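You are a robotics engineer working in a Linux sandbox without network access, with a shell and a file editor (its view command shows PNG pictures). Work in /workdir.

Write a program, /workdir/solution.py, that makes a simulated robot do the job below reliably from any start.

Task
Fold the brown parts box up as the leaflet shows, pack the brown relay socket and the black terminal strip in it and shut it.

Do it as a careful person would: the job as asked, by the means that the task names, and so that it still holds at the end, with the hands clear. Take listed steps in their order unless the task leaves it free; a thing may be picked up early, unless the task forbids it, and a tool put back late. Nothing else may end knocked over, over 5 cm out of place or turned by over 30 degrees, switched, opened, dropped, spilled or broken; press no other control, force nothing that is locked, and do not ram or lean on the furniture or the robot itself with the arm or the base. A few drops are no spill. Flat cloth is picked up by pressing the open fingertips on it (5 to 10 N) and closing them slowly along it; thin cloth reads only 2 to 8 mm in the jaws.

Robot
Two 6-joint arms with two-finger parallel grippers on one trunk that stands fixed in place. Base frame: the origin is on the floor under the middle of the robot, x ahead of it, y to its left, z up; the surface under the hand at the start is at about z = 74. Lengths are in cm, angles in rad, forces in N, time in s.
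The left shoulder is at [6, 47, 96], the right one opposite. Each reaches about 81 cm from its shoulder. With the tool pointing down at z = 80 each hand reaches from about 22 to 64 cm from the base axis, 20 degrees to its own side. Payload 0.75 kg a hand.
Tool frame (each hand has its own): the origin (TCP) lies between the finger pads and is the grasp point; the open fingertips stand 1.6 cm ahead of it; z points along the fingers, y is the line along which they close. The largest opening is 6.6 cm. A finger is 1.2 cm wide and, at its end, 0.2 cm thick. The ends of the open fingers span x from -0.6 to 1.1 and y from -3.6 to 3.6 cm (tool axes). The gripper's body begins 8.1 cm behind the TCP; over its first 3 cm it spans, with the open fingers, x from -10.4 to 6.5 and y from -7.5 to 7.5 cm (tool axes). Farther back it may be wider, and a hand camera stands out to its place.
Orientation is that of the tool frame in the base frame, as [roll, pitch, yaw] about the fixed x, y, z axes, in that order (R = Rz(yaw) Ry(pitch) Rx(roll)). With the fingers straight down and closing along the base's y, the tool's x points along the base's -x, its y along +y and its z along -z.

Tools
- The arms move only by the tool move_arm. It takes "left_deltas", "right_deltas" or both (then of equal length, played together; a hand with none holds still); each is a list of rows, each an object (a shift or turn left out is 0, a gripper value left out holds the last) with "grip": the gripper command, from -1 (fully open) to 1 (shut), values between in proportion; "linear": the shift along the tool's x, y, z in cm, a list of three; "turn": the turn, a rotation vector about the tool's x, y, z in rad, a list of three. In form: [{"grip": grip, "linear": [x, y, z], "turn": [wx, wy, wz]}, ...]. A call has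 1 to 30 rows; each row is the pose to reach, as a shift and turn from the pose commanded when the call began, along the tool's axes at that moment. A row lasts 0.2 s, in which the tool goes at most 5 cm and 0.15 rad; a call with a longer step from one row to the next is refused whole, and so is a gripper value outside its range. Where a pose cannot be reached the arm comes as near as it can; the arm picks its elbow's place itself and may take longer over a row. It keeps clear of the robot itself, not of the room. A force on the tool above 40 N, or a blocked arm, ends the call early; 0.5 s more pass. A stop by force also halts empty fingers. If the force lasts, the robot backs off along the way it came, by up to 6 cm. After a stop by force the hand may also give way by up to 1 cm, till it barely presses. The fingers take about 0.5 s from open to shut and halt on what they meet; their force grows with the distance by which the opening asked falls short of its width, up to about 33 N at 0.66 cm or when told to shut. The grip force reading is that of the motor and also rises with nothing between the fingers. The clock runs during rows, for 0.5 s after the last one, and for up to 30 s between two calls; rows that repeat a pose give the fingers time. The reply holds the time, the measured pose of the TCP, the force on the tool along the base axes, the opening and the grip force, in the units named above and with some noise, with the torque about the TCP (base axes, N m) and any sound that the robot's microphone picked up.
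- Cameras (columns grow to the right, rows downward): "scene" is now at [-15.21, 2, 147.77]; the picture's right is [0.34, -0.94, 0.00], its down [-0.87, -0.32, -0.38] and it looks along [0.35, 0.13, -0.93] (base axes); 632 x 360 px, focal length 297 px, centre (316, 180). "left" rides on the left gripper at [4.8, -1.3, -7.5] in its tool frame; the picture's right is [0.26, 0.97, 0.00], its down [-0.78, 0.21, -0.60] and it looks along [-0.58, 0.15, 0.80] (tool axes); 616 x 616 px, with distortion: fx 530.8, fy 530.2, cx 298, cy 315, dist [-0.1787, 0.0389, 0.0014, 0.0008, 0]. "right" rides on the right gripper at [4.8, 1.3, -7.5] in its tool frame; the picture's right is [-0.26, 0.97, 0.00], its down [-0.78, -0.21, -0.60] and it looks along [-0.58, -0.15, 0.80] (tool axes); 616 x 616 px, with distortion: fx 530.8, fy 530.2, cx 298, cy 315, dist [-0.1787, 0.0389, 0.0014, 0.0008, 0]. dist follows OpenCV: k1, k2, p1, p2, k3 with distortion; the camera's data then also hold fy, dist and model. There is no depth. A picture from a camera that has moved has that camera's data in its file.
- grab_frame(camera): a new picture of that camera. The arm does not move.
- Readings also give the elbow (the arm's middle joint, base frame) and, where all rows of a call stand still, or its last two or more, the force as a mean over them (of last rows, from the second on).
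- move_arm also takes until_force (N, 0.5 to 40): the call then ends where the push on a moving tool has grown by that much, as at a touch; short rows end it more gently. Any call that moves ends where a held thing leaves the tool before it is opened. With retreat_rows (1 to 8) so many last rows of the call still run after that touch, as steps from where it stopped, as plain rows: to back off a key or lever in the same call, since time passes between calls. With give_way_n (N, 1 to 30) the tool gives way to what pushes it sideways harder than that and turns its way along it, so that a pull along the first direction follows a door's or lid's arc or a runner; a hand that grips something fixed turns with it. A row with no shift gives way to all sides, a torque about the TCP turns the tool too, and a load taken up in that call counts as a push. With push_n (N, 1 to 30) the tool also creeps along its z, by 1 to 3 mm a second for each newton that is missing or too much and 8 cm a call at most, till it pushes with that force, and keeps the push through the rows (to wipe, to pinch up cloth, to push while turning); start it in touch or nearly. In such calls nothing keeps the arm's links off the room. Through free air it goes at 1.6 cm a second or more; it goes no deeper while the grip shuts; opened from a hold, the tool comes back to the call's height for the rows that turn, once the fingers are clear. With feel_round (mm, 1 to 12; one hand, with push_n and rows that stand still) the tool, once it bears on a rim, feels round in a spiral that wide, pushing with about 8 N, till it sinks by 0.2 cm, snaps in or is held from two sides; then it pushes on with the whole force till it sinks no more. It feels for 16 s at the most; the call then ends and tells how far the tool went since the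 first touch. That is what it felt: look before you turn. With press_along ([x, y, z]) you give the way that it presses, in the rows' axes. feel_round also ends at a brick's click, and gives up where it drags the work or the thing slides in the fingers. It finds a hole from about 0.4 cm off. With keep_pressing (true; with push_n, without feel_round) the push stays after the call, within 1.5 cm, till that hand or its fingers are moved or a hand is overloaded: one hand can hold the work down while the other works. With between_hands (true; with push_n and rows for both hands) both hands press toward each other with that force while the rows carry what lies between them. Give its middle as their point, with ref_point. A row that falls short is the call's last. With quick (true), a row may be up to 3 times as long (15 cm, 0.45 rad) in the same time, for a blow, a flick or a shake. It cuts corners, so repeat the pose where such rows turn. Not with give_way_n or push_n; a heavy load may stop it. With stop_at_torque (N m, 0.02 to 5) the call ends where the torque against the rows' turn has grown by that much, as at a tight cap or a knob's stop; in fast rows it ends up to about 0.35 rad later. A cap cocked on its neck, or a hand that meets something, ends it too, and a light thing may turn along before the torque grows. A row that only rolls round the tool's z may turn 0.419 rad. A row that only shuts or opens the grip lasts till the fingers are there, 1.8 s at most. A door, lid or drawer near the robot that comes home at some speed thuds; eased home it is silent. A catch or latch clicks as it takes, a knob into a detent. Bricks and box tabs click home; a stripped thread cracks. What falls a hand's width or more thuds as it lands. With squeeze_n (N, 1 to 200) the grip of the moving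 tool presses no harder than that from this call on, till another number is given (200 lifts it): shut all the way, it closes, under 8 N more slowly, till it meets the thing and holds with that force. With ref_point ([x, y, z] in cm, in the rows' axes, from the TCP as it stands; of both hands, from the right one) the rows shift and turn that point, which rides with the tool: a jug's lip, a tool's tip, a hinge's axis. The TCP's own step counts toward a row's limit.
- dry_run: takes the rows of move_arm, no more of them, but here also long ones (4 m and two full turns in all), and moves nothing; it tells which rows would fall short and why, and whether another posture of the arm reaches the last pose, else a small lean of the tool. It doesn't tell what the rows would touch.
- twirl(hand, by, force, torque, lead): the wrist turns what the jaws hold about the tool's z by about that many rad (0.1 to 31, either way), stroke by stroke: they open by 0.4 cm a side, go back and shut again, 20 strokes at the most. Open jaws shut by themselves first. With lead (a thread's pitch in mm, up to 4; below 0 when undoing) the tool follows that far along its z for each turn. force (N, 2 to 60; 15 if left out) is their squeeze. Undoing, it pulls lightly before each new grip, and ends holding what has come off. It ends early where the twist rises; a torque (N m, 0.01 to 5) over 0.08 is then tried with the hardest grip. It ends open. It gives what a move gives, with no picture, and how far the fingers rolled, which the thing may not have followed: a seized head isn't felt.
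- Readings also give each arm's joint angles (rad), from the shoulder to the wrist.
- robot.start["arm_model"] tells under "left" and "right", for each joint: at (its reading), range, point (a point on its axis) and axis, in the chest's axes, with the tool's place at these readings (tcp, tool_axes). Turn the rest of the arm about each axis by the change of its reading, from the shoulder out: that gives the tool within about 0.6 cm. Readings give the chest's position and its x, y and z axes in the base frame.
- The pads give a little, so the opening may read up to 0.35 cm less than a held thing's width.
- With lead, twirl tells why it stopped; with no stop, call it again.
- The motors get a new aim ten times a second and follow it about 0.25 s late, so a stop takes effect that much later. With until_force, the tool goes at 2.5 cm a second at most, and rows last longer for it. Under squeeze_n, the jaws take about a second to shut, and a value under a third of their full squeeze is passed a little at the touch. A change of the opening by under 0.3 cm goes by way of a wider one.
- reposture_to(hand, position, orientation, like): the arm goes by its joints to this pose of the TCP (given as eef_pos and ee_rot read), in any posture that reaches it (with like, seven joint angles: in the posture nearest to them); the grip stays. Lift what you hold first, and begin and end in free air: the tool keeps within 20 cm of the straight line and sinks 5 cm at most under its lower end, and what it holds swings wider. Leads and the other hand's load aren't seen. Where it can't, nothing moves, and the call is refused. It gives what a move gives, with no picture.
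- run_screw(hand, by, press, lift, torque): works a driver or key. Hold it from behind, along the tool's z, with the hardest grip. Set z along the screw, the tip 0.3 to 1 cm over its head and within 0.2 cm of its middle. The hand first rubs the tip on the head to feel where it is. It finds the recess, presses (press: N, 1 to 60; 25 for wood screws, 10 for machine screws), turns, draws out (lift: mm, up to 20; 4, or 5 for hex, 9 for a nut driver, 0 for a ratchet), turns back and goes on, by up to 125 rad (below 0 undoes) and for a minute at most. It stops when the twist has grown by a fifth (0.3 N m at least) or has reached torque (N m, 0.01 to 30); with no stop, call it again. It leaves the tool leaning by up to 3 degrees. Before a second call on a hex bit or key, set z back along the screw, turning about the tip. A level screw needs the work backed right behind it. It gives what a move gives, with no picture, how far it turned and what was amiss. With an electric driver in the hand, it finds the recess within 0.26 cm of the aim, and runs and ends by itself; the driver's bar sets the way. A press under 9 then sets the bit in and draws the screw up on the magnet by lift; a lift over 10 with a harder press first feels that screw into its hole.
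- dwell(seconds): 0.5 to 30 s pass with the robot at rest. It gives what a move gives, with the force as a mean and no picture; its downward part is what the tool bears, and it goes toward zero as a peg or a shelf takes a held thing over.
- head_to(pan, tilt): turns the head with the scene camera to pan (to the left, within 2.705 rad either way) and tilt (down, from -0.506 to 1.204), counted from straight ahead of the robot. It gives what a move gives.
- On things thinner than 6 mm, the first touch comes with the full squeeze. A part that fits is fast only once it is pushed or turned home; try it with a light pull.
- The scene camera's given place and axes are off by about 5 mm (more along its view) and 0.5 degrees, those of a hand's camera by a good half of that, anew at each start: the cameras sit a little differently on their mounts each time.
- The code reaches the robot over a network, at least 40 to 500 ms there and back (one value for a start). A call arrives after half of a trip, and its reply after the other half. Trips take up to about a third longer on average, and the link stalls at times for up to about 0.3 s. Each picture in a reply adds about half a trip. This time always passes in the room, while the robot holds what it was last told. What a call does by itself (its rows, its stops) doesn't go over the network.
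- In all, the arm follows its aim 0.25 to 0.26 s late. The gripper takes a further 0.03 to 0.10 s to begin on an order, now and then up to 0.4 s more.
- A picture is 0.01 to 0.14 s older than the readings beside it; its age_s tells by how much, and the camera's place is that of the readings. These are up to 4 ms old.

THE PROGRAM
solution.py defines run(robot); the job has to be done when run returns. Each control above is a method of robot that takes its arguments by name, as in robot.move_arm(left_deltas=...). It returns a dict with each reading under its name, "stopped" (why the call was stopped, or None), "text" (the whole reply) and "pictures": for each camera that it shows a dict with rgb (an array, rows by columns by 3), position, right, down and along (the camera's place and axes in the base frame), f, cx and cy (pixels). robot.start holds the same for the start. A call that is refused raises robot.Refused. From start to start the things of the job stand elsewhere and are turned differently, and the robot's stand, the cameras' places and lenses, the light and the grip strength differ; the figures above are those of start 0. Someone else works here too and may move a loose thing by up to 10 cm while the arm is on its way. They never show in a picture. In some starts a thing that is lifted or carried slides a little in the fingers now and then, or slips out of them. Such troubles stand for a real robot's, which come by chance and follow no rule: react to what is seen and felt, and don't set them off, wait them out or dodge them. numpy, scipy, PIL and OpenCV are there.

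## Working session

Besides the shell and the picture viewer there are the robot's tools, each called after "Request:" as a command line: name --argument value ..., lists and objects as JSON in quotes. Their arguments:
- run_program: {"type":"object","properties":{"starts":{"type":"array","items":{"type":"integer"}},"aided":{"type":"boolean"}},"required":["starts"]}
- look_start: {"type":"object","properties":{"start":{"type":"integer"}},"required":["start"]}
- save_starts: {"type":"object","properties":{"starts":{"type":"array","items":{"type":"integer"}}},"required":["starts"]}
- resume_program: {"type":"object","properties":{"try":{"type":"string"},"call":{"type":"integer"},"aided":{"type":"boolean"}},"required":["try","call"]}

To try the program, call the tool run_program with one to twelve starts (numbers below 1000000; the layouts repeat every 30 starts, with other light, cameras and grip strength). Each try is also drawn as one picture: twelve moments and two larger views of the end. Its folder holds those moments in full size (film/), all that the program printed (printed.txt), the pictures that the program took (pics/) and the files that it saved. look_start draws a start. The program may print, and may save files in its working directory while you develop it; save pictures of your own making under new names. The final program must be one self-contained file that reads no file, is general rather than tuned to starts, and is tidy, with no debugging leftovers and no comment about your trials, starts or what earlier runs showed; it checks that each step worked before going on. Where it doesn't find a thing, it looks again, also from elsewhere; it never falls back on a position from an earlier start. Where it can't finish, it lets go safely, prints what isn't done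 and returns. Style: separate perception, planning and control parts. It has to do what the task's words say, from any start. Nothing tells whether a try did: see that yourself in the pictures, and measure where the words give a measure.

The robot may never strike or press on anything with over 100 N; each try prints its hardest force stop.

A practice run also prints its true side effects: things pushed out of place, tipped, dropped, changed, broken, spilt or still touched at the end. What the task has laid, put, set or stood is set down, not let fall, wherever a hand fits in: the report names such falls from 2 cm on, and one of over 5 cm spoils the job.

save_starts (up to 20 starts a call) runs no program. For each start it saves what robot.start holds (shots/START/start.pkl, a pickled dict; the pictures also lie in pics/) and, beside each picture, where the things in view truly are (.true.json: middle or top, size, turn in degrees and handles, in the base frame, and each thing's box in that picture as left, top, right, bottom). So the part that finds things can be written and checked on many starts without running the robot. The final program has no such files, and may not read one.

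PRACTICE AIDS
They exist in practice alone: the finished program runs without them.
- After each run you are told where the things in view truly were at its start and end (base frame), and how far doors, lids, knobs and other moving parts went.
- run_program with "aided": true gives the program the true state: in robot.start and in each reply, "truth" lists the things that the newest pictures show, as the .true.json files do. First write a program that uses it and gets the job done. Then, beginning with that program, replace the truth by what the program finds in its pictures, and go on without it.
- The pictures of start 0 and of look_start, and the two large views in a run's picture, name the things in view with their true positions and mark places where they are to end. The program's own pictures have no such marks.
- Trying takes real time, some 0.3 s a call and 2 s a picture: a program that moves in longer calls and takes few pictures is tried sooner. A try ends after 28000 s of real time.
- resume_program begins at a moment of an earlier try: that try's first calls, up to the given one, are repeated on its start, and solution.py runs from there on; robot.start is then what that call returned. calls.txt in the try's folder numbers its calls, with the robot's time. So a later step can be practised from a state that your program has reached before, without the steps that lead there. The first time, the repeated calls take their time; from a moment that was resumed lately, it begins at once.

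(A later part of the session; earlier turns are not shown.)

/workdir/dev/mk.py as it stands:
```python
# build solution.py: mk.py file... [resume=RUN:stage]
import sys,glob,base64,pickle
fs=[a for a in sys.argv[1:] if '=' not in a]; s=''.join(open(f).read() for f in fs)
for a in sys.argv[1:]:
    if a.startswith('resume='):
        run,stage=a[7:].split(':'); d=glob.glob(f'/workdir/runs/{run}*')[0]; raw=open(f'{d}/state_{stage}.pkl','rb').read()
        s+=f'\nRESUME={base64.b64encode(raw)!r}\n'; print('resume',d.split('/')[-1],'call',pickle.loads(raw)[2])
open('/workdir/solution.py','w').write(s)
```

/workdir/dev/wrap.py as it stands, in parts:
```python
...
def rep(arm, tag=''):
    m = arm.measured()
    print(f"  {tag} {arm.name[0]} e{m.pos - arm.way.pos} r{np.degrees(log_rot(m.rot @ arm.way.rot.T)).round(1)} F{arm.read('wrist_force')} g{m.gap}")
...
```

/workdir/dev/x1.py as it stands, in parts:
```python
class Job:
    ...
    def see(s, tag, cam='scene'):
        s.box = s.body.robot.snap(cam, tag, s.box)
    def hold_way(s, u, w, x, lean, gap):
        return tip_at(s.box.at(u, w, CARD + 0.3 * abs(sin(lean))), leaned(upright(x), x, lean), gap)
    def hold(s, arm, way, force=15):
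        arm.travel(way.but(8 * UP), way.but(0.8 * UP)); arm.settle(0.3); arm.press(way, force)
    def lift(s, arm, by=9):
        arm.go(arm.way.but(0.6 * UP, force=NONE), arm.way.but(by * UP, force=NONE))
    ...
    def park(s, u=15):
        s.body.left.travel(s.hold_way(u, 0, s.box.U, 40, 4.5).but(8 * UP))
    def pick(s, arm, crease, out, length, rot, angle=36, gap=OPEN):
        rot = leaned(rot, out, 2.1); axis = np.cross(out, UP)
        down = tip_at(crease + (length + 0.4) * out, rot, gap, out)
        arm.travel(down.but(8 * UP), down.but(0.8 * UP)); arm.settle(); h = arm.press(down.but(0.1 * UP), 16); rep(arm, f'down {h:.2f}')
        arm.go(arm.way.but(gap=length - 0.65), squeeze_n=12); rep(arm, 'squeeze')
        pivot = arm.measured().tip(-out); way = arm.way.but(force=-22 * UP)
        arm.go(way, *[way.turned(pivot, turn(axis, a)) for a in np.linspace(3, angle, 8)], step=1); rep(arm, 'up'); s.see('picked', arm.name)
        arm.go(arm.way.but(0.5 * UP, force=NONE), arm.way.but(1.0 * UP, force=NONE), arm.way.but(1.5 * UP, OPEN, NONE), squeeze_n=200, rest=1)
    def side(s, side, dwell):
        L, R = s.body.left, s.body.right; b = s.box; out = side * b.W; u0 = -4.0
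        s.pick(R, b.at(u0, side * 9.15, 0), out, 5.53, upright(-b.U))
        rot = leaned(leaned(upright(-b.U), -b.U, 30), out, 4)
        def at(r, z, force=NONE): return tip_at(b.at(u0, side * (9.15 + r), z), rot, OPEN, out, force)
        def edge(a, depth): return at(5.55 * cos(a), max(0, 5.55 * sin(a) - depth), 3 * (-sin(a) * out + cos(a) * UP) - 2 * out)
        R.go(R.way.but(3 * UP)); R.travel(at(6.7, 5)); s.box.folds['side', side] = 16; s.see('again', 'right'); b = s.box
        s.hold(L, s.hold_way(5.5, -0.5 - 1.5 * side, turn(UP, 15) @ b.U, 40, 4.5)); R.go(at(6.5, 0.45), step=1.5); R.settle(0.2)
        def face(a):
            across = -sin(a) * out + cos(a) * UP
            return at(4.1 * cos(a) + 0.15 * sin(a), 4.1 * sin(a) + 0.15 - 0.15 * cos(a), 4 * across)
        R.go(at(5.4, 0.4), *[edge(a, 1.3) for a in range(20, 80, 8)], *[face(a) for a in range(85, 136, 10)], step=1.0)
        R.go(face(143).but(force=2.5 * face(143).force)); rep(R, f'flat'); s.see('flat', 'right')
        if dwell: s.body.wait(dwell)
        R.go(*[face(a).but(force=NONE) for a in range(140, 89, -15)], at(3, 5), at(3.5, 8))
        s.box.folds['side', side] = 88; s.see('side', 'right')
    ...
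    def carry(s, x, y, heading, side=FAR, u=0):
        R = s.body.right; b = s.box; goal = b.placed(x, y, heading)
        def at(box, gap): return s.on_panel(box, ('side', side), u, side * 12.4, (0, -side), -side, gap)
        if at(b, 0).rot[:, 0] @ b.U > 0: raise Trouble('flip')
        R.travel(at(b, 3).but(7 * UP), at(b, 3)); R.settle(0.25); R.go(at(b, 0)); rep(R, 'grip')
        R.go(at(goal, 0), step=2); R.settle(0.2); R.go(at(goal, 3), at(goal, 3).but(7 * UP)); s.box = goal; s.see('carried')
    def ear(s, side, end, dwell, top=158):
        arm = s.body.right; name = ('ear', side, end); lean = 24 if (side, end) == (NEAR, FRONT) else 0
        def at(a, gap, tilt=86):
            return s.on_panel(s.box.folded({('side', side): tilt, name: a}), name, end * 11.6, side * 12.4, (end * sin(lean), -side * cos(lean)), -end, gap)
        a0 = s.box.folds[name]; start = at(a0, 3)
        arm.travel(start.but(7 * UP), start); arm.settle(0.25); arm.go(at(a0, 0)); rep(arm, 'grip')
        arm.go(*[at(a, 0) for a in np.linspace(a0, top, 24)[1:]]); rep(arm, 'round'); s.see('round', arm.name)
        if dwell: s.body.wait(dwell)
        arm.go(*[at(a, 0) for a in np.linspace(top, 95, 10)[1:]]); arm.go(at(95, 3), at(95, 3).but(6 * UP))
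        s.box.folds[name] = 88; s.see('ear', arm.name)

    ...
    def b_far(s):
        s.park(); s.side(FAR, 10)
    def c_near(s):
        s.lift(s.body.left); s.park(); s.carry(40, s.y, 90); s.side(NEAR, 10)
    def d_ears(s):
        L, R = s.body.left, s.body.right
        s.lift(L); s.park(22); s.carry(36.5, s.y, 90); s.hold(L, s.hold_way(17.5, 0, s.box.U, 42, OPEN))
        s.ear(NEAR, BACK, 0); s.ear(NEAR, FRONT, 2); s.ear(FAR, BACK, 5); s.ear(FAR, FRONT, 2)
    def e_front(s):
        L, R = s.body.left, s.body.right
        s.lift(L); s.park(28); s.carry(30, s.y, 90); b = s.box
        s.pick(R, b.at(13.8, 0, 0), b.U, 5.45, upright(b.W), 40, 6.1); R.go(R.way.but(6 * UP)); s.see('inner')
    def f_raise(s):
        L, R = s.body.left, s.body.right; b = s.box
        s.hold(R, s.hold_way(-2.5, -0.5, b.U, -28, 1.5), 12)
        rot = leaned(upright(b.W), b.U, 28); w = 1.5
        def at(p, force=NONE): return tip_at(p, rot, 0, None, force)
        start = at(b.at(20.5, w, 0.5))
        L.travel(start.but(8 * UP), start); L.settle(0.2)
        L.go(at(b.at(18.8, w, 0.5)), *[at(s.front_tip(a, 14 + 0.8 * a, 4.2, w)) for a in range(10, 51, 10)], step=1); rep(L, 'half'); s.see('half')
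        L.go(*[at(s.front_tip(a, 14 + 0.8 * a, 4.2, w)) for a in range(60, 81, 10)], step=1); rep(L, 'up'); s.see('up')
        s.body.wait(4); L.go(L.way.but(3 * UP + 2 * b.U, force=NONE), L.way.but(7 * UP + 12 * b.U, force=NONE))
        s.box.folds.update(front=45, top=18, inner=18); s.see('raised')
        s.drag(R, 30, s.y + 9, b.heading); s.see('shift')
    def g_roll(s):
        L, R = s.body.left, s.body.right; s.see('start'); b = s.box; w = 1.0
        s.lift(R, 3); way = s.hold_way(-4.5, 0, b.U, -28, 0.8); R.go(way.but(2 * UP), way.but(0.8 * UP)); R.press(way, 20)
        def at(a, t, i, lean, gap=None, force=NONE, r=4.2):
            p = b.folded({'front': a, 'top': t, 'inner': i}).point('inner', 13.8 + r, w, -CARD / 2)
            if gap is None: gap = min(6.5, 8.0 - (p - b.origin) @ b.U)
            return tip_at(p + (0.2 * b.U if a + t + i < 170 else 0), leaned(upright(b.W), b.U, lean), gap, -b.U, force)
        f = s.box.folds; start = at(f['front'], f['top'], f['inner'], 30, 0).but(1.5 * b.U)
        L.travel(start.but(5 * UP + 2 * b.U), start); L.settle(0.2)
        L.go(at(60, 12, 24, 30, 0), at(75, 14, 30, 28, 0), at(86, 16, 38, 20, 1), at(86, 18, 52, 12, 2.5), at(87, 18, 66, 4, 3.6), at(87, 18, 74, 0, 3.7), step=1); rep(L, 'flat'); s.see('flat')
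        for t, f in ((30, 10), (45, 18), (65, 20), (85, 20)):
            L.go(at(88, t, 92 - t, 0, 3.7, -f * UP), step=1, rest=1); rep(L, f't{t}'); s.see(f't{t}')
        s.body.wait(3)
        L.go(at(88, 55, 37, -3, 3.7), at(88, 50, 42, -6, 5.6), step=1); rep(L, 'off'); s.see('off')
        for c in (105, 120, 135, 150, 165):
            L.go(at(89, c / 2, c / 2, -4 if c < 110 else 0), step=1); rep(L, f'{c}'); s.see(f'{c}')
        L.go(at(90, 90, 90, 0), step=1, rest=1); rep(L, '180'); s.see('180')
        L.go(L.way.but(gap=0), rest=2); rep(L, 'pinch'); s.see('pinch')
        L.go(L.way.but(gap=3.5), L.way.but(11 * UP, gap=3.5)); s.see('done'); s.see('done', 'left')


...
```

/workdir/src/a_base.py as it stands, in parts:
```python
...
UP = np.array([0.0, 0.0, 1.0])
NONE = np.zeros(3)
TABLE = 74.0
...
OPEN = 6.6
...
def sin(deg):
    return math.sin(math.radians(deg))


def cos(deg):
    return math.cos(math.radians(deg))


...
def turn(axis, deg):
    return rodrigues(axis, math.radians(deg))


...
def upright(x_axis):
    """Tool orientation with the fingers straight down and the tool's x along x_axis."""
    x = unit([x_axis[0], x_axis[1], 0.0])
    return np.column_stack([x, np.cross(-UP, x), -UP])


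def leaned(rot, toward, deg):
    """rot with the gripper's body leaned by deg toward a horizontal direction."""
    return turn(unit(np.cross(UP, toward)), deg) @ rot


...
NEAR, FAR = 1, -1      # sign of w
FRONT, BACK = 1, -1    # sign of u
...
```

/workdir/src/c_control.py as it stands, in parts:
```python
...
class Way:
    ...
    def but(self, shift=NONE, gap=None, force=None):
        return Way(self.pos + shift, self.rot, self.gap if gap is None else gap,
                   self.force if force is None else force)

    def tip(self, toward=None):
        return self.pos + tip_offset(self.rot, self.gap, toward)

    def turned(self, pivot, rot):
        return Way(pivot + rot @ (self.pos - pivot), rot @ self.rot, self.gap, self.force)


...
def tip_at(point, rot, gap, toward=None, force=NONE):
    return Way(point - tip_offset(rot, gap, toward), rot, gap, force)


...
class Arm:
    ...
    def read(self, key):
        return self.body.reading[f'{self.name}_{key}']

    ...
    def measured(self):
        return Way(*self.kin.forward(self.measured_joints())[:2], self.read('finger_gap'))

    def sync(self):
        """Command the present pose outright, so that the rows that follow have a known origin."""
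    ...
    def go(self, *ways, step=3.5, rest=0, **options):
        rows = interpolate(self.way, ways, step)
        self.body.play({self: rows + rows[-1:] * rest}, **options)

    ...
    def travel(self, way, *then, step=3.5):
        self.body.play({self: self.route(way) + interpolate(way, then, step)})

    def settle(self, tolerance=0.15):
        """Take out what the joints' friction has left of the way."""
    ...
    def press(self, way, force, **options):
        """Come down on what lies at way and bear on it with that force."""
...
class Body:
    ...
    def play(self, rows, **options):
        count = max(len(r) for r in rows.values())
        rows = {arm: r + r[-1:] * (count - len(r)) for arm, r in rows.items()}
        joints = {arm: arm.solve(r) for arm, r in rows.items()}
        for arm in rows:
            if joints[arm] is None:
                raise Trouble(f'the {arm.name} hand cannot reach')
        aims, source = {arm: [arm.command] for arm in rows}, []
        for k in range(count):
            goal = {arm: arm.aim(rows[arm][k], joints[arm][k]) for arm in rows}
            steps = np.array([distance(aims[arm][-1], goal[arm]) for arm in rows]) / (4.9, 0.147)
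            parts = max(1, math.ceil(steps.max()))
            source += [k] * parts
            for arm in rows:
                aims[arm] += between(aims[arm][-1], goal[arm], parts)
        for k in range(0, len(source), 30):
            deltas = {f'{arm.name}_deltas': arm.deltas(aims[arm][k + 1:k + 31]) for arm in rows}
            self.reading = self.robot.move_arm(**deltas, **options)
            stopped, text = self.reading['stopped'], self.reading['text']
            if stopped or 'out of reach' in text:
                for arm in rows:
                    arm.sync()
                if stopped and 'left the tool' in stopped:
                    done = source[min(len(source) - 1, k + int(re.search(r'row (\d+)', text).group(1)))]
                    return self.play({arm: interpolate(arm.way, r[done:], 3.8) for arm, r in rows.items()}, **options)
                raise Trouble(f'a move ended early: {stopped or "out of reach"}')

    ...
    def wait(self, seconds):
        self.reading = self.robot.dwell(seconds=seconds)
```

```bash
cd /workdir
python3 - <<'E'
s=open('dev/x1.py').read()
s=s.replace("""        R.go(face(143).but(force=2.5 * face(143).force)); rep(R, f'flat'); s.see('flat', 'right')
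""","""        R.go(*[face(a).but(force=k * face(a).force) for a, k in ((142, 2), (148, 3), (154, 4), (158, 5))]); rep(R, f'flat'); s.see('flat', 'right')
""").replace("s.side(FAR, 10)","s.side(FAR, 14)").replace("s.side(NEAR, 10)","s.side(NEAR, 14)")
s=s.replace("def at(a, gap, tilt=86)","def at(a, gap, tilt=89)").replace("top=158","top=150")
s=s.replace("""start = at(a0, 3)
        arm.travel(start.but(7 * UP), start); arm.settle(0.25); arm.go(at(a0, 0)); rep(arm, 'grip')
        arm.go(*[at(a, 0) for a in np.linspace(a0, top, 24)[1:]])""","""start = at(a0, 3); g = 0.35
        arm.travel(start.but(7 * UP), start); arm.settle(0.25); arm.go(at(a0, g))
        arm.go(*[at(a, g) for a in np.linspace(a0, top, 28)[1:]])""").replace("arm.go(*[at(a, 0) for a in np.linspace(top, 95, 10)[1:]])","arm.go(*[at(a, g) for a in np.linspace(top, 95, 10)[1:]])")
a=s.index('    def d_ears('); b=s.index('    def f_raise(')
s=s[:a]+'''    def d_ears(s):
        L, R = s.body.left, s.body.right
        s.lift(L); s.hold(L, s.hold_way(17.5, 0, s.box.U, 42, OPEN))
        s.ear(NEAR, BACK, 2); s.ear(NEAR, FRONT, 2)
        s.lift(L, 4); s.carry(35, s.y, 90); s.hold(L, s.hold_way(17.5, 0, s.box.U, 42, OPEN))
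        s.ear(FAR, BACK, 2); s.ear(FAR, FRONT, 2)
    def e_front(s):
        L, R = s.body.left, s.body.right
        s.lift(L); s.park(28); s.carry(30, s.y, 90); b = s.box
        s.pick(R, b.at(13.15, 0, 0), b.U, 6.05, upright(b.W), 48); s.see('open', 'right'); R.go(R.way.but(1 * b.U), R.way.but(6 * UP + 1 * b.U)); s.see('inner')
'''+s[b:]
s=s.replace("s.hold(R, s.hold_way(-2.5, -0.5, b.U, -28, 1.5), 12)","s.hold(R, s.hold_way(-4.5, 0, b.U, -28, 0.8), 12)")
s=s.replace("""        s.lift(R, 3); way = s.hold_way(-4.5, 0, b.U, -28, 0.8); R.go(way.but(2 * UP), way.but(0.8 * UP)); R.press(way, 20)
""","")
a=s.index("        L.go(at(60, 12, 24, 30, 0)"); b=s.index("        for c in (105,")
s=s[:a]+'''        L.go(at(60, 19, 19, 30, 0), at(75, 22, 22, 28, 0), at(86, 27, 27, 20, 1), at(86, 33, 33, 10, 4), at(87, 39, 39, 3, 6.3), at(87, 45, 45, 0, 6), step=1); rep(L, 'flat'); s.see('flat')
'''+s[b:]
s=s.replace("-4 if c < 110 else 0","0")
open('dev/x1.py','w').write(s)
E
python3 dev/mk.py src/a_base.py src/c_control.py dev/wrap.py dev/x1.py; python3 dev/dry.py 24 | tail -18
```

```text
== a_place call 2 t0
== b_far call 9 t13
!! 16 side<b_far r~leaf:finger=1.5
== c_near call 28 t54
== d_ears call 53 t102
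== e_front call 96 t186
== f_raise call 112 t207
!! 87 drag<f_raise r~eNb:d405=1.4 r~eFb:d405=1.4
== g_roll call 124 t231
!! 94 g_roll l~in:rail=1.2
!! 95 g_roll l~in:rail=1.0
!! 96 g_roll l~in:rail=1.0
!! 97 g_roll l~in:rail=1.0
== end call 145 t246
dry ok t 246.0 calls 97
```

Request:
run_program --starts '[24]' --aided true

```text
start 24: the program crashed; ended at 107 s after 55 calls; force stops 1, the hardest at 40 N; side effects: lot box is still touched; lot box right side is still touched; picture: runs/032_start24/film.png
truly, at the start (base frame, cm): brown parts box middle [39.2, -4.7, 74.1], turned -178.0 degrees; brown relay socket middle [46.5, 21.1, 75.9], turned 173.0 degrees; brown parts box inside top [39.2, -4.9, 74.3], turned -178.0 degrees; black terminal strip middle [49.0, 31.2, 75.9], turned -112.0 degrees; brown parts box inner wall middle [38.6, 11.8, 74.1], turned to -0.0 degrees (shut 90.0, open 0.0); brown parts box wall top middle [38.7, 8.8, 74.1], turned to -0.0 degrees (shut 90.0, open 0.0); order board middle [47.7, 26.5, 74.5], turned 168.0 degrees; brown parts box front wall middle [38.9, 5.7, 74.1], turned to -0.0 degrees (shut 90.0, open 0.0); brown parts box right side middle [27.3, -5.1, 74.1], turned to -0.0 degrees (shut 90.0, open 0.0); brown parts box back wall middle [39.6, -15.1, 74.1], turned to -0.0 degrees (shut 90.0, open 0.0); brown parts box right front ear middle [27.0, 5.1, 74.1], turned to -0.0 degrees (shut 90.0, open 0.0); brown parts box right back ear middle [27.7, -15.4, 74.1], turned to 0.0 degrees (shut 90.0, open 0.0); brown parts box left front ear middle [50.8, 6.0, 74.1], turned to -0.0 degrees (shut 90.0, open 0.0); brown parts box left side middle [51.2, -4.3, 74.1], turned to -0.0 degrees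 (shut 90.0, open 0.0); brown parts box left back ear middle [51.5, -14.5, 74.1], turned to 0.0 degrees (shut 90.0, open 0.0); brown parts box lid middle [40.0, -25.0, 74.1], turned to 0.0 degrees (shut 90.0, open 0.0)
truly, at the end (base frame, cm): brown parts box middle [41.3, -18.7, 74.1], turned -178.0 degrees; brown relay socket middle [46.5, 21.1, 75.9], turned 173.0 degrees; brown parts box inside top [41.3, -18.9, 74.3], turned -178.0 degrees; black terminal strip middle [49.0, 31.2, 75.9], turned -112.0 degrees; brown parts box front wall middle [40.9, -8.3, 74.2], turned to 0.1 degrees (shut 90.0, open 0.0); brown parts box right side middle [34.3, -18.9, 75.8], turned to 143.6 degrees (shut 90.0, open 0.0); brown parts box right back ear middle [34.0, -28.9, 76.7], turned to -22.5 degrees (shut 90.0, open 0.0); brown parts box wall top middle [40.9, -5.2, 74.2], turned to -0.0 degrees (shut 90.0, open 0.0); brown parts box back wall middle [41.6, -29.1, 74.2], turned to 0.1 degrees (shut 90.0, open 0.0); brown parts box right front ear middle [33.4, -8.9, 76.7], turned to -22.5 degrees (shut 90.0, open 0.0); brown parts box left front ear middle [51.9, -8.9, 77.1], turned to -42.4 degrees (shut 90.0, open 0.0); brown parts box left side middle [50.2, -18.4, 76.9], turned to 94.6 degrees (shut 90.0, open 0.0); brown parts box inner wall middle [40.8, -2.1, 74.2], turned to 0.0 degrees (shut 90.0, open 0.0); brown parts box lid middle [41.9, -39.0, 74.2], turned to -0.2 degrees (shut 90.0, open 0.0); brown parts box right lid wing middle [31.1, -39.7, 74.2], turned to 0.1 degrees (shut 90.0, open 0.0); brown parts box lid flap middle [42.1, -48.4, 74.2], turned to 0.0 degrees (shut 90.0, open 0.0)
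truly, parts that move: brown parts box inner wall turns from 90 (shut) to 0 (open) degrees: -0 at the start, -0 to -0 on the way, 0 at the end; brown parts box wall top turns from 90 (shut) to 0 (open) degrees: -0 at the start, -0 to -0 on the way, -0 at the end; brown parts box front wall turns from 90 (shut) to 0 (open) degrees: -0 at the start, -0 to 0.3 on the way, 0.1 at the end; brown parts box right side turns from 90 (shut) to 0 (open) degrees: -0 at the start, -0 to 145.1 on the way, 143.6 at the end; brown parts box back wall turns from 90 (shut) to 0 (open) degrees: -0 at the start, -0 to 0.2 on the way, 0.1 at the end; brown parts box right front ear turns from 90 (shut) to 0 (open) degrees: -0 at the start, -24.9 to 0.2 on the way, -22.5 at the end; brown parts box right back ear turns from 90 (shut) to 0 (open) degrees: 0 at the start, -24.8 to 0.3 on the way, -22.5 at the end; brown parts box left front ear turns from 90 (shut) to 0 (open) degrees: -0 at the start, -74.9 to 0.3 on the way, -42.4 at the end
 F[1.5, 1.2, 5.5] g6.58
#1 t16 moved: (35.4,-16.8,91) 
== b_far call 9 t16
  down -0.04 r e[ 0.1   0.01 -0.04] r[ 0.1  0.1 -0.2] F[-2.1, -1.2, 20.2] g6.59
  squeeze r e[-0.06  0.04 -0.06] r[ 0.   0.5 -0.2] F[-3.0, -1.5, 22.3] g6.09
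  up r e[-0.23 -0.17 -0.21] r[ 1.1  0.7 -1.2] F[6.4, 3.2, 17.1] g5.12
#2 t34 picked: (35.1,-16.7,89) sF=36
#3 t40 again: (34.8,-16.9,89) sF=15
  flat r e[ 0.23 -0.29  0.59] r[-0.2 -1.9  2.3] F[6.0, -0.6, 30.5] g6.6
#4 t50 flat: (34.6,-17.2,88) sF=148 eFf=-29 eFb=-29
#5 t66 side: (34.6,-17.2,88) sF=96 eFf=-43 eFb=-38
== c_near call 31 t66
  grip r e[ 0.08 -0.05 -0.03] r[-0.3  0.1  0.5] F[-2.3, -1.4, 0.7] g0.18
#6 t77 carried: (40.0,-18.9,89) sF=95 eFf=-42 eFb=-38
  down 0.01 r e[-0.02 -0.18  0.01] r[-0.4  0.4 -0.2] F[-6.2, -5.6, 28.1] g6.49
  squeeze r e[ 0.24 -0.15 -0.01] r[-0.2  0.  -0.3] F[-4.6, -4.3, 24.9] g5.96
  up r e[ 0.27 -0.09 -0.14] r[-0.6 -1.4  0.4] F[-6.8, -2.1, 28.1] g5.7
#7 t90 picked: (40.0,-18.9,89) sN=38 sF=95 eFf=-42 eFb=-38
#8 t95 again: (40.4,-18.9,89) sN=11 sF=95 eFf=-42 eFb=-37
  >>[54] stopped in row 4 (right hand): the force on the tool passed its limit at 40 N (the readings are from after the stop); the commanded pose is now the measured one
Traceback (most recent call last):
  File "solution.py", line 625, in run
    getattr(JOB, k)()
    ~~~~~~~~~~~~~~~^^
  File "solution.py", line 576, in c_near
    s.lift(s.body.left); s.park(); s.carry(40, s.y, 90); s.side(NEAR, 14)
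                                                         ~~~~~~^^^^^^^^^^
  File "solution.py", line 542, in side
    R.go(*[face(a).but(force=k * face(a).force) for a, k in ((142, 2), (148, 3), (154, 4), (158, 5))]); rep(R, f'flat'); s.see('flat', 'right')
    ~~~~^^^^^^^^^^^^^^^^^^^^^^^^^^^^^^^^^^^^^^^^^^^^^^^^^^^^^^^^^^^^^^^^^^^^^^^^^^^^^^^^^^^^^^^^^^^^^^
  File "solution.py", line 345, in go
    self.body.play({self: rows + rows[-1:] * rest}, **options)
    ~~~~~~~~~~~~~~^^^^^^^^^^^^^^^^^^^^^^^^^^^^^^^^^^^^^^^^^^^^
  File "solution.py", line 417, in play
    raise Trouble(f'a move ended early: {stopped or "out of reach"}')
<run_path>.Trouble: a move ended early: stopped in row 4 (right hand): the force on the tool passed its limit at 40 N (the readings are from after the stop); the commanded pose is now the measured one
```

```bash
cd /workdir; python3 - <<'E'
s=open('dev/x1.py').read()
a=s.index("        s.hold(L, s.hold_way(5.5, -0.5"); b=s.index("        if dwell: s.body.wait(dwell)\n        R.go(*[face(a).but(force=NONE)")
s=s[:a]+'''        s.hold(L, s.hold_way(5.5, -0.5 - 1.5 * side, turn(UP, 15) @ b.U, 40, 4.5), 20); L.go(L.way.but(force=L.way.force + 3 * out)); R.go(at(6.5, 0.45), step=1.5); R.settle(0.2)
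        def face(a, r=4.4):
            across = -sin(a) * out + cos(a) * UP
            return at(r * cos(a) + 0.15 * sin(a), r * sin(a) + 0.15 - 0.15 * cos(a), 3 * across)
        R.go(at(5.4, 0.4), *[edge(a, 1.3) for a in range(20, 80, 8)], *[face(a) for a in range(85, 136, 10)], face(140).but(force=-10 * UP), step=1.0)
        for k in range(8):
            angle = 180 - math.degrees(math.asin(min(1, (R.measured().tip(out)[2] - TABLE - 0.28) / 4.4))); print(f'{angle:.0f}', R.read('wrist_force'), end=' ')
            if angle > 155: break
            R.go(face(min(158, angle + 5)).but(force=-19 * UP), rest=6)
        rep(R, f'flat'); s.see('flat', 'right')
'''+s[b:]
s=s.replace("s.side(FAR, 14)","s.side(FAR, 8)").replace("s.side(NEAR, 14)","s.side(NEAR, 8)")
open('dev/x1.py','w').write(s)
E
python3 dev/mk.py src/a_base.py src/c_control.py dev/wrap.py dev/x1.py; python3 dev/dry.py 24 | tail -3
```

```text
!! 103 g_roll l~in:rail=1.0
== end call 151 t246
dry ok t 246.0 calls 103
```

Request:
run_program --starts '[24]' --aided true

```text
start 24: the program crashed; ended at 108 s after 62 calls; force stops 1, the hardest at 40 N; side effects: lot box is still touched; lot box right side is still touched; picture: runs/033_start24/film.png
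truly, at the start (base frame, cm): brown parts box middle [39.2, -4.7, 74.1], turned -178.0 degrees; brown relay socket middle [46.5, 21.1, 75.9], turned 173.0 degrees; brown parts box inside top [39.2, -4.9, 74.3], turned -178.0 degrees; black terminal strip middle [49.0, 31.2, 75.9], turned -112.0 degrees; brown parts box inner wall middle [38.6, 11.8, 74.1], turned to -0.0 degrees (shut 90.0, open 0.0); brown parts box wall top middle [38.7, 8.8, 74.1], turned to -0.0 degrees (shut 90.0, open 0.0); order board middle [47.7, 26.5, 74.5], turned 168.0 degrees; brown parts box front wall middle [38.9, 5.7, 74.1], turned to -0.0 degrees (shut 90.0, open 0.0); brown parts box right side middle [27.3, -5.1, 74.1], turned to -0.0 degrees (shut 90.0, open 0.0); brown parts box back wall middle [39.6, -15.1, 74.1], turned to -0.0 degrees (shut 90.0, open 0.0); brown parts box right front ear middle [27.0, 5.1, 74.1], turned to -0.0 degrees (shut 90.0, open 0.0); brown parts box right back ear middle [27.7, -15.4, 74.1], turned to 0.0 degrees (shut 90.0, open 0.0); brown parts box left front ear middle [50.8, 6.0, 74.1], turned to -0.0 degrees (shut 90.0, open 0.0); brown parts box left side middle [51.2, -4.3, 74.1], turned to -0.0 degrees (shut 90.0, open 0.0); brown parts box left back ear middle [51.5, -14.5, 74.1], turned to 0.0 degrees (shut 90.0, open 0.0); brown parts box lid middle [40.0, -25.0, 74.1], turned to 0.0 degrees (shut 90.0, open 0.0)
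truly, at the end (base frame, cm): brown parts box middle [40.6, -18.9, 74.1], turned 180.0 degrees; brown relay socket middle [46.5, 21.1, 75.9], turned 173.0 degrees; brown parts box inside top [40.6, -19.1, 74.3], turned 180.0 degrees; black terminal strip middle [49.0, 31.2, 75.9], turned -112.0 degrees; brown parts box front wall middle [40.7, -8.5, 74.2], turned to 0.1 degrees (shut 90.0, open 0.0); brown parts box right side middle [33.7, -18.9, 75.8], turned to 143.2 degrees (shut 90.0, open 0.0); brown parts box right back ear middle [33.0, -29.0, 76.7], turned to -21.5 degrees (shut 90.0, open 0.0); brown parts box wall top middle [40.7, -5.4, 74.2], turned to -0.1 degrees (shut 90.0, open 0.0); brown parts box back wall middle [40.6, -29.4, 74.2], turned to 0.1 degrees (shut 90.0, open 0.0); brown parts box right front ear middle [33.1, -8.9, 76.7], turned to -21.6 degrees (shut 90.0, open 0.0); brown parts box left front ear middle [51.4, -9.3, 77.0], turned to -37.3 degrees (shut 90.0, open 0.0); brown parts box inner wall middle [40.7, -2.4, 74.2], turned to 0.0 degrees (shut 90.0, open 0.0); brown parts box left side middle [49.6, -19.0, 76.9], turned to 93.0 degrees (shut 90.0, open 0.0); brown parts box lid middle [40.6, -39.3, 74.2], turned to -0.2 degrees (shut 90.0, open 0.0); brown parts box right lid wing middle [29.8, -39.6, 74.2], turned to 0.1 degrees (shut 90.0, open 0.0); brown parts box lid flap middle [40.6, -48.7, 74.2], turned to 0.0 degrees (shut 90.0, open 0.0)
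truly, parts that move: brown parts box inner wall turns from 90 (shut) to 0 (open) degrees: -0 at the start, -0 to -0 on the way, 0 at the end; brown parts box wall top turns from 90 (shut) to 0 (open) degrees: -0 at the start, -0.1 to -0 on the way, -0.1 at the end; brown parts box front wall turns from 90 (shut) to 0 (open) degrees: -0 at the start, -0 to 0.2 on the way, 0.1 at the end; brown parts box right side turns from 90 (shut) to 0 (open) degrees: -0 at the start, -0 to 144.9 on the way, 143.2 at the end; brown parts box back wall turns from 90 (shut) to 0 (open) degrees: -0 at the start, -0 to 0.2 on the way, 0.1 at the end; brown parts box right front ear turns from 90 (shut) to 0 (open) degrees: -0 at the start, -24.5 to 0.3 on the way, -21.6 at the end; brown parts box right back ear turns from 90 (shut) to 0 (open) degrees: 0 at the start, -24.5 to 0.2 on the way, -21.5 at the end; brown parts box left front ear turns from 90 (shut) to 0 (open) degrees: -0 at the start, -67.7 to 0.3 on the way, -37.3 at the end
e[-0.13 -0.19  0.05] r[-0.4  0.1  0.5] F[2.5, 1.0, 6.1] g6.59
#1 t16 moved: (35.2,-16.8,92) 
== b_far call 9 t16
  down -0.02 r e[-0.26 -0.06 -0.02] r[-0.   0.3  0.1] F[-1.7, -0.2, 23.2] g6.59
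  squeeze r e[-0.3  -0.06 -0.03] r[0.1 0.4 0.1] F[-4.0, -1.7, 26.2] g6.48
  up r e[-0.4  -0.09 -0.28] r[ 1.4  1.3 -1.3] F[4.4, 3.6, 17.0] g5.96
#2 t32 picked: (35.3,-16.7,91) sF=41
#3 t38 again: (34.1,-17.0,91) sF=12
138 [4.5, 1.9, 7.8] 149 [6.6, 3.4, 15.8] 156 [4.7, 0.7, 18.9]   flat r e[ 0.65 -0.35 -0.24] r[-1.1 -1.9  1.3] F[4.7, 0.7, 18.9] g6.6
#4 t52 flat: (34.1,-17.0,91) sF=155 eFf=-56 eFb=-56
#5 t63 side: (34.1,-17.1,91) sF=94 eFf=-38 eFb=-34
== c_near call 33 t63
  grip r e[ 0.07 -0.04 -0.08] r[-0.1 -0.4  0.1] F[-3.2, -1.9, 1.7] g0.21
#6 t76 carried: (40.0,-18.8,90) sF=93 eFf=-38 eFb=-34
  down -0.01 r e[ 0.13  0.   -0.01] r[-0.1 -0.  -0.1] F[-6.6, -3.3, 29.7] g6.54
  squeeze r e[ 0.13  0.01 -0.01] r[-0.1 -0.1  0. ] F[-5.4, -2.4, 33.0] g6.47
  up r e[ 0.26  0.06 -0.17] r[-0.6 -1.7  0.4] F[-7.1, -0.8, 28.1] g5.93
#7 t89 picked: (40.0,-18.8,90) sN=40 sF=93 eFf=-38 eFb=-34
#8 t94 again: (40.6,-18.9,90) sN=11 sF=93 eFf=-37 eFb=-34
149 [-7.6, -0.2, 10.1]   >>[61] stopped in row 3 (right hand): the force on the tool passed its limit at 40 N (the readings are from after the stop); the commanded pose is now the measured one
Traceback (most recent call last):
  File "solution.py", line 629, in run
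    getattr(JOB, k)()
    ~~~~~~~~~~~~~~~^^
  File "solution.py", line 580, in c_near
    s.lift(s.body.left); s.park(); s.carry(40, s.y, 90); s.side(NEAR, 8)
                                                         ~~~~~~^^^^^^^^^
  File "solution.py", line 545, in side
    R.go(face(min(158, angle + 5)).but(force=-19 * UP), rest=6)
    ~~~~^^^^^^^^^^^^^^^^^^^^^^^^^^^^^^^^^^^^^^^^^^^^^^^^^^^^^^^
  File "solution.py", line 345, in go
    self.body.play({self: rows + rows[-1:] * rest}, **options)
    ~~~~~~~~~~~~~~^^^^^^^^^^^^^^^^^^^^^^^^^^^^^^^^^^^^^^^^^^^^
  File "solution.py", line 417, in play
    raise Trouble(f'a move ended early: {stopped or "out of reach"}')
<run_path>.Trouble: a move ended early: stopped in row 3 (right hand): the force on the tool passed its limit at 40 N (the readings are from after the stop); the commanded pose is now the measured one
```

```bash
cd /workdir; python3 - <<'E'
s=open('dev/x1.py').read()
a=s.index("        def face(a, r=4.4):"); b=s.index("        rep(R, f'flat'); s.see('flat', 'right')")
s=s[:a]+'''        def face(a, r=4.6):
            across = -sin(a) * out + cos(a) * UP
            return at(r * cos(a) + 0.15 * sin(a), r * sin(a) + 0.15 - 0.15 * cos(a), 3 * across)
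        R.go(at(5.4, 0.4), *[edge(a, 1.1) for a in range(20, 80, 8)], *[face(a) for a in range(85, 136, 10)], step=1.0); R.settle(0.2)
        for k in range(8):
            d = R.measured().tip(out) - b.at(u0, side * 9.15, 0.15); r = math.hypot(d @ out, d[2]); angle = math.degrees(math.atan2(d[2], d @ out)) + 2
            print(f'{angle:.0f} r{r:.1f}', R.read('wrist_force'), end=' ')
            if angle > 153: break
            R.go(face(min(158, angle + 5)).but(force=-(13 + k) * (cos(28) * UP + sin(28) * out)), rest=5)
'''+s[b:]
s=s.replace("""    def c_near(s):
        s.lift(s.body.left); s.park(); s.carry(40, s.y, 90); s.side(NEAR, 8)""","""    def c_near(s):
        s.lift(s.body.left); s.park(); s.carry(40, s.y, 90); s.side(NEAR, 8)""")
open('dev/x1.py','w').write(s)
E
python3 dev/mk.py src/a_base.py src/c_control.py dev/wrap.py dev/x1.py resume=033:c_near; python3 dev/dry.py 24 | tail -3
```

```text
resume 033_start24 call 33
!! 105 g_roll l~in:rail=1.0
== end call 153 t249
dry ok t 249.0 calls 105
```

Request:
resume_program --try "033_start24" --call 33 --aided true

```text
start 24: the program crashed; ended at 247 s after 98 calls; force stops 1, the hardest at 40 N; side effects: none; picture: runs/034_start24/film.png
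truly, at the start (base frame, cm): brown parts box middle [39.2, -4.7, 74.1], turned -178.0 degrees; brown relay socket middle [46.5, 21.1, 75.9], turned 173.0 degrees; brown parts box inside top [39.2, -4.9, 74.3], turned -178.0 degrees; black terminal strip middle [49.0, 31.2, 75.9], turned -112.0 degrees; brown parts box inner wall middle [38.6, 11.8, 74.1], turned to -0.0 degrees (shut 90.0, open 0.0); brown parts box wall top middle [38.7, 8.8, 74.1], turned to -0.0 degrees (shut 90.0, open 0.0); order board middle [47.7, 26.5, 74.5], turned 168.0 degrees; brown parts box front wall middle [38.9, 5.7, 74.1], turned to -0.0 degrees (shut 90.0, open 0.0); brown parts box right side middle [27.3, -5.1, 74.1], turned to -0.0 degrees (shut 90.0, open 0.0); brown parts box back wall middle [39.6, -15.1, 74.1], turned to -0.0 degrees (shut 90.0, open 0.0); brown parts box right front ear middle [27.0, 5.1, 74.1], turned to -0.0 degrees (shut 90.0, open 0.0); brown parts box right back ear middle [27.7, -15.4, 74.1], turned to 0.0 degrees (shut 90.0, open 0.0); brown parts box left front ear middle [50.8, 6.0, 74.1], turned to -0.0 degrees (shut 90.0, open 0.0); brown parts box left side middle [51.2, -4.3, 74.1], turned to -0.0 degrees (shut 90.0, open 0.0); brown parts box left back ear middle [51.5, -14.5, 74.1], turned to 0.0 degrees (shut 90.0, open 0.0); brown parts box lid middle [40.0, -25.0, 74.1], turned to 0.0 degrees (shut 90.0, open 0.0)
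truly, at the end (base frame, cm): brown parts box middle [30.2, -18.6, 74.2], turned -180.0 degrees; brown relay socket middle [46.5, 21.1, 75.9], turned 173.0 degrees; brown parts box inside top [30.2, -18.8, 74.3], turned -180.0 degrees; black terminal strip middle [49.0, 31.2, 75.9], turned -112.0 degrees; brown parts box wall top middle [30.1, -5.1, 74.2], turned to 1.3 degrees (shut 90.0, open 0.0); brown parts box inner wall middle [30.1, -2.1, 74.2], turned to -0.7 degrees (shut 90.0, open 0.0); brown parts box front wall middle [30.2, -8.2, 74.2], turned to 0.0 degrees (shut 90.0, open 0.0); brown parts box right front ear middle [23.7, -10.7, 77.1], turned to 77.9 degrees (shut 90.0, open 0.0); brown parts box left front ear middle [36.5, -11.0, 77.0], turned to 83.7 degrees (shut 90.0, open 0.0); brown parts box left side middle [39.5, -18.6, 76.9], turned to 87.1 degrees (shut 90.0, open 0.0); brown parts box right side middle [20.9, -18.7, 76.9], turned to 86.9 degrees (shut 90.0, open 0.0); brown parts box left back ear middle [36.6, -26.3, 77.1], turned to 83.0 degrees (shut 90.0, open 0.0); brown parts box right back ear middle [23.8, -26.4, 77.1], turned to 81.8 degrees (shut 90.0, open 0.0); brown parts box back wall middle [30.3, -29.1, 74.2], turned to -0.1 degrees (shut 90.0, open 0.0); order board middle [47.7, 26.5, 74.5], turned 168.0 degrees; brown parts box lid middle [30.3, -39.0, 74.1], turned to 0.1 degrees (shut 90.0, open 0.0)
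truly, parts that move: brown parts box inner wall turns from 90 (shut) to 0 (open) degrees: -0 at the start, -0.7 to 0.7 on the way, -0.7 at the end; brown parts box wall top turns from 90 (shut) to 0 (open) degrees: -0 at the start, -0.2 to 1.3 on the way, 1.3 at the end; brown parts box front wall turns from 90 (shut) to 0 (open) degrees: -0 at the start, -1.8 to 0.3 on the way, 0 at the end; brown parts box right side turns from 90 (shut) to 0 (open) degrees: -0 at the start, -0 to 157.8 on the way, 86.9 at the end; brown parts box back wall turns from 90 (shut) to 0 (open) degrees: -0 at the start, -0.6 to 0.3 on the way, -0.1 at the end; brown parts box right front ear turns from 90 (shut) to 0 (open) degrees: -0 at the start, -68.2 to 138.5 on the way, 77.9 at the end; brown parts box right back ear turns from 90 (shut) to 0 (open) degrees: 0 at the start, -62.5 to 146.3 on the way, 81.8 at the end; brown parts box left front ear turns from 90 (shut) to 0 (open) degrees: -0 at the start, -67.4 to 149.4 on the way, 83.7 at the end
e
#14 t168 ear: (39.4,-21.4,83) sN=87 eNf=78 eNb=82 sF=93 eFf=-37 eFb=-33
  grip r e[ 0.05 -0.1   0.02] r[-0.1  0.1 -0.6] F[-0.2, 0.5, 3.9] g0.17
#15 t178 carried: (35.0,-18.9,90) sN=87 eNf=78 eNb=82 sF=93 eFf=-37 eFb=-33
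  round r e[-0.19  0.04 -0.01] r[0.  0.2 0. ] F[-3.9, -2.3, 1.4] g0.32
#16 t193 round: (34.8,-18.9,89) sN=87 eNf=78 eNb=82 sF=88 eFf=-37 eFb=148
#17 t200 ear: (34.8,-19.0,89) sN=87 eNf=78 eNb=82 sF=89 eFf=-37 eFb=83
  round r e[-0.07  0.06  0.27] r[ 0.1 -0.3 -0.2] F[-3.6, -2.1, 0.8] g0.33
#18 t212 round: (34.6,-19.0,89) fr=-2 sN=87 eNf=78 eNb=82 sF=86 eFf=149 eFb=83
#19 t219 ear: (34.6,-19.0,89) sN=87 eNf=78 eNb=82 sF=88 eFf=84 eFb=83
== e_front call 115 t219
  grip r e[-0.09 -0.03 -0.3 ] r[0.1 0.1 0.1] F[1.0, 1.0, 3.5] g0.17
#20 t230 carried: (30.0,-18.8,90) sN=87 eNf=78 eNb=82 sF=87 eFf=84 eFb=83
  down 0.11 r e[-0.15 -0.1   0.11] r[-0.4  0.  -0.2] F[-2.2, -3.3, 25.2] g6.54
  squeeze r e[-0.16 -0.07  0.11] r[-0.3  0.  -0.2] F[-1.3, -1.5, 25.1] g6.46
  >>[130] stopped in row 9 (right hand): the force on the tool passed its limit at 40 N (the readings are from after the stop); the commanded pose is now the measured one
Traceback (most recent call last):
  File "solution.py", line 630, in run
    getattr(JOB, k)()
    ~~~~~~~~~~~~~~~^^
  File "solution.py", line 591, in e_front
    s.pick(R, b.at(13.15, 0, 0), b.U, 6.05, upright(b.W), 48); s.see('open', 'right'); R.go(R.way.but(1 * b.U), R.way.but(6 * UP + 1 * b.U)); s.see('inner')
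    ~~~~~~^^^^^^^^^^^^^^^^^^^^^^^^^^^^^^^^^^^^^^^^^^^^^^^^^^^
  File "solution.py", line 528, in pick
    arm.go(way, *[way.turned(pivot, turn(axis, a)) for a in np.linspace(3, angle, 8)], step=1); rep(arm, 'up'); s.see('picked', arm.name)
    ~~~~~~^^^^^^^^^^^^^^^^^^^^^^^^^^^^^^^^^^^^^^^^^^^^^^^^^^^^^^^^^^^^^^^^^^^^^^^^^^^^^^^^^^^^
  File "solution.py", line 345, in go
    self.body.play({self: rows + rows[-1:] * rest}, **options)
    ~~~~~~~~~~~~~~^^^^^^^^^^^^^^^^^^^^^^^^^^^^^^^^^^^^^^^^^^^^
  File "solution.py", line 417, in play
    raise Trouble(f'a move ended early: {stopped or "out of reach"}')
<run_path>.Trouble: a move ended early: stopped in row 9 (right hand): the force on the tool passed its limit at 40 N (the readings are from after the stop); the commanded pose is now the measured one
```

```bash
cd /workdir; sed -n '/c_near/,/#14/p' runs/034_start24/printed.txt | grep -v "stops so far"; tail -5 runs/034_start24/calls.txt
```

```text
== c_near call 33 t0
  grip r e[ 0.03 -0.01 -0.11] r[-0.  -0.2  0.3] F[-4.1, -2.9, 1.0] g0.18
#6 t74 carried: (40.0,-19.0,90) sF=94 eFf=-37 eFb=-34
  down -0.00 r e[ 0.06  0.02 -0.  ] r[-0.1  0.1  0.2] F[-3.2, -4.7, 25.0] g6.51
  squeeze r e[0.25 0.01 0.01] r[0.1 0.  0.3] F[-1.9, -3.1, 21.4] g6.13
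  up r e[ 0.28  0.09 -0.18] r[-0.6 -1.7  0.7] F[-7.1, -2.6, 29.2] g5.86
#7 t87 picked: (40.0,-19.0,90) sN=40 sF=94 eFf=-37 eFb=-34
#8 t92 again: (40.5,-19.1,90) sN=11 sF=93 eFf=-37 eFb=-33
135 r4.6 [-0.2, 2.7, 2.0] 145 r4.5 [-8.7, 2.0, 11.8] 155 r4.5 [-8.9, 3.0, 12.3]   flat r e[ 0.11 -0.22 -0.42] r[-0.4  0.1 -0.8] F[-8.9, 3.0, 12.3] g6.61
#9 t108 flat: (40.5,-19.1,90) sN=157 eNf=-66 eNb=-62 sF=93 eFf=-37 eFb=-33
#10 t119 side: (40.6,-19.1,90) sN=94 eNf=-38 eNb=-34 sF=93 eFf=-37 eFb=-33
== d_ears call 64 t119
  round r e[ 0.02  0.26 -0.04] r[ 0.3 -0.2  0.2] F[4.7, 5.3, -2.9] g0.37
#11 t139 round: (40.5,-19.1,90) sN=83 eNf=-38 eNb=146 sF=93 eFf=-37 eFb=-33
  >>[74] stopped in row 8 (right hand): the held thing left the tool; the commanded pose is now the measured one
#12 t148 ear: (40.5,-19.1,90) sN=85 eNf=-38 eNb=82 sF=93 eFf=-37 eFb=-33
  round r e[-0.09  0.03  0.06] r[-0.1  0.1  0.2] F[-1.3, -4.1, 1.6] g0.42
#13 t160 round: (39.5,-20.7,84) sN=86 eNf=138 eNb=82 sF=93 eFf=-37 eFb=-33
  >>[84] stopped in row 4 (right hand): the held thing left the tool; the commanded pose is now the measured one
#14 t168 ear: (39.4,-21.4,83) sN=87 eNf=78 eNb=82 sF=93 eFf=-37 eFb=-33
127 236.6 s move_arm
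128 237.8 s move_arm
129 243.4 s move_arm
130 246.5 s move_arm
131 247.3 s reposture_to
```

```bash
cd /workdir; ls runs/034_start24/film; python3 - <<'E'
import cv2,glob
f=sorted(glob.glob('runs/034_start24/film/*.png'))
im=cv2.imread(f[-1]); print(im.shape)
F=cv2.imread('runs/034_start24/film.png'); print(F.shape)
h,w=im.shape[:2]
a=cv2.resize(im[int(h*.33):int(h*.7),int(w*.38):int(w*.72)],None,fx=3,fy=3,interpolation=cv2.INTER_CUBIC)
b=F[600:,760:1160]; b=cv2.resize(b,(a.shape[0],a.shape[0]))
import numpy as np
cv2.imwrite('tmp/s.png',np.hstack([a,b]))
E
```

```text
00_0s.png
01_16s.png
02_35s.png
03_61s.png
04_74s.png
05_95s.png
06_117s.png
07_139s.png
08_169s.png
09_193s.png
10_230s.png
11_247s.png
(400, 640, 3)
(1000, 1280, 3)
```

View /workdir/tmp/s.png

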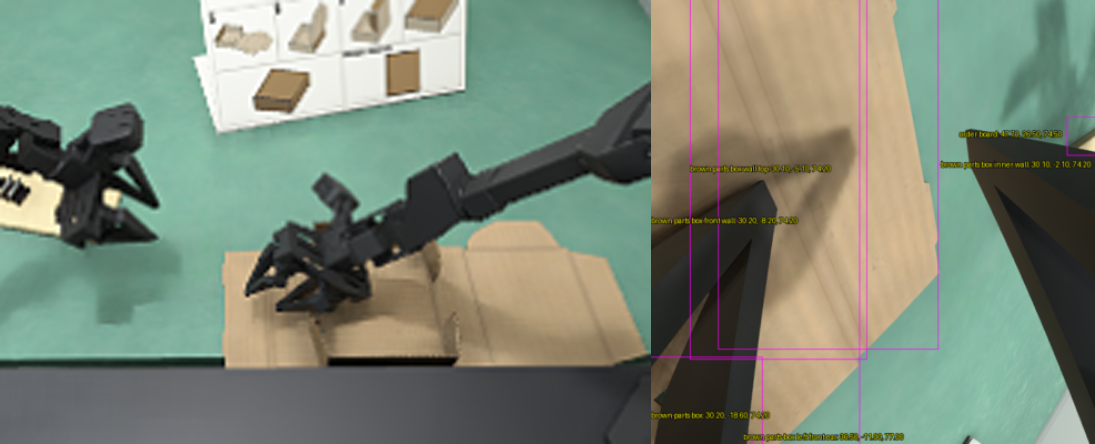

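```bash
cd /workdir
python3 - <<'E'
s=open('src/c_control.py').read()
s=s.replace("""                for arm in rows:
                    arm.sync()
                if stopped and 'left the tool' in stopped:
""","""                idle = {arm: arm.way for arm in (self.left, self.right) if arm not in rows}
                self.left.sync()
                self.right.sync()
                for arm, way in idle.items():
                    arm.go(way)
                if stopped and 'left the tool' in stopped:
""")
open('src/c_control.py','w').write(s)
s=open('dev/x1.py').read()
a=s.index("    def pick("); b=s.index("    def side(")
s=s[:a]+'''    def pick(s, arm, crease, out, length, rot, angle=36, gap=OPEN):
        rot = leaned(rot, out, 2.1); axis = np.cross(out, UP)
        down = tip_at(crease + (length + 0.4) * out, rot, gap, out)
        arm.travel(down.but(8 * UP), down.but(0.8 * UP)); arm.settle(); h = arm.press(down.but(0.1 * UP), 15); rep(arm, f'down {h:.2f}')
        arm.go(arm.way.but(gap=length - 0.65), squeeze_n=12); rep(arm, 'squeeze')
        pivot = arm.measured().tip(-out); way = arm.way.but(force=-19 * UP)
        arm.go(*[way.turned(pivot, turn(axis, a)) for a in (0, 0.4, 0.8, 1.2, 1.6, 2, 2.5, 3, 3.7, 4.5, 6, 8, 11)], step=1); rep(arm, f'start {arm.read("finger_force")}')
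        arm.go(*[way.turned(pivot, turn(axis, a)) for a in np.linspace(15, angle, 6)], step=1); rep(arm, f'up {arm.read("finger_force")}'); s.see('picked', arm.name)
        arm.go(arm.way.but(0.4 * UP, force=NONE), arm.way.but(0.4 * UP, OPEN, NONE), squeeze_n=200, rest=1)
'''+s[b:]
s=s.replace("s.pick(R, b.at(13.15, 0, 0), b.U, 6.05, upright(b.W), 48); s.see('open', 'right'); R.go(R.way.but(1 * b.U), R.way.but(6 * UP + 1 * b.U)); s.see('inner')",
"s.pick(R, b.at(13.8, 0, 0), b.U, 5.45, upright(b.W), 46, 6.3); R.go(R.way.but(1 * b.U), R.way.but(6 * UP + 1 * b.U)); s.see('inner')")
a=s.index("        for c in (105,")
s=s[:a]+'''        L.go(at(87, 45, 47, 0, 3.7))
        for t, f in ((45, 12), (65, 17), (85, 17)):
            L.go(at(87, t, 93 - t, 0, 3.7, -f * UP), step=1, rest=1); rep(L, f't{t}'); s.see(f't{t}')
        s.body.wait(2)
        L.go(at(88, 55, 37, -3, 3.7), at(88, 50, 42, -6, 5.6), step=1); rep(L, 'off'); s.see('off')
'''+s[a:]
s=s.replace("at(86, 33, 33, 10, 4), at(87, 39, 39, 3, 6.3), at(87, 45, 45, 0, 6), step=1)","at(86, 30, 38, 12, 2.5), at(87, 30, 52, 4, 3.6), at(87, 30, 60, 0, 3.7), step=1)").replace("        L.go(at(87, 45, 47, 0, 3.7))\n","")
s=s.replace("L.go(at(89, c / 2, c / 2, 0), step=1)","L.go(at(89, c / 2, c / 2, -4 if c < 110 else 0), step=1)")
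open('dev/x1.py','w').write(s)
E
python3 dev/mk.py src/a_base.py src/c_control.py dev/wrap.py dev/x1.py resume=034:e_front; python3 dev/dry.py 24 | tail -9
```

```text
resume 034_start24 call 115
== f_raise call 122 t217
!! 98 drag<f_raise r~eNb:d405=1.4 r~eFb:d405=1.4
== g_roll call 134 t241
!! 109 g_roll l~in:rail=1.2
!! 110 g_roll l~in:rail=1.0
!! 111 g_roll l~in:rail=1.0
!! 112 g_roll l~in:rail=1.0
== end call 164 t262
dry ok t 262.2 calls 112
```

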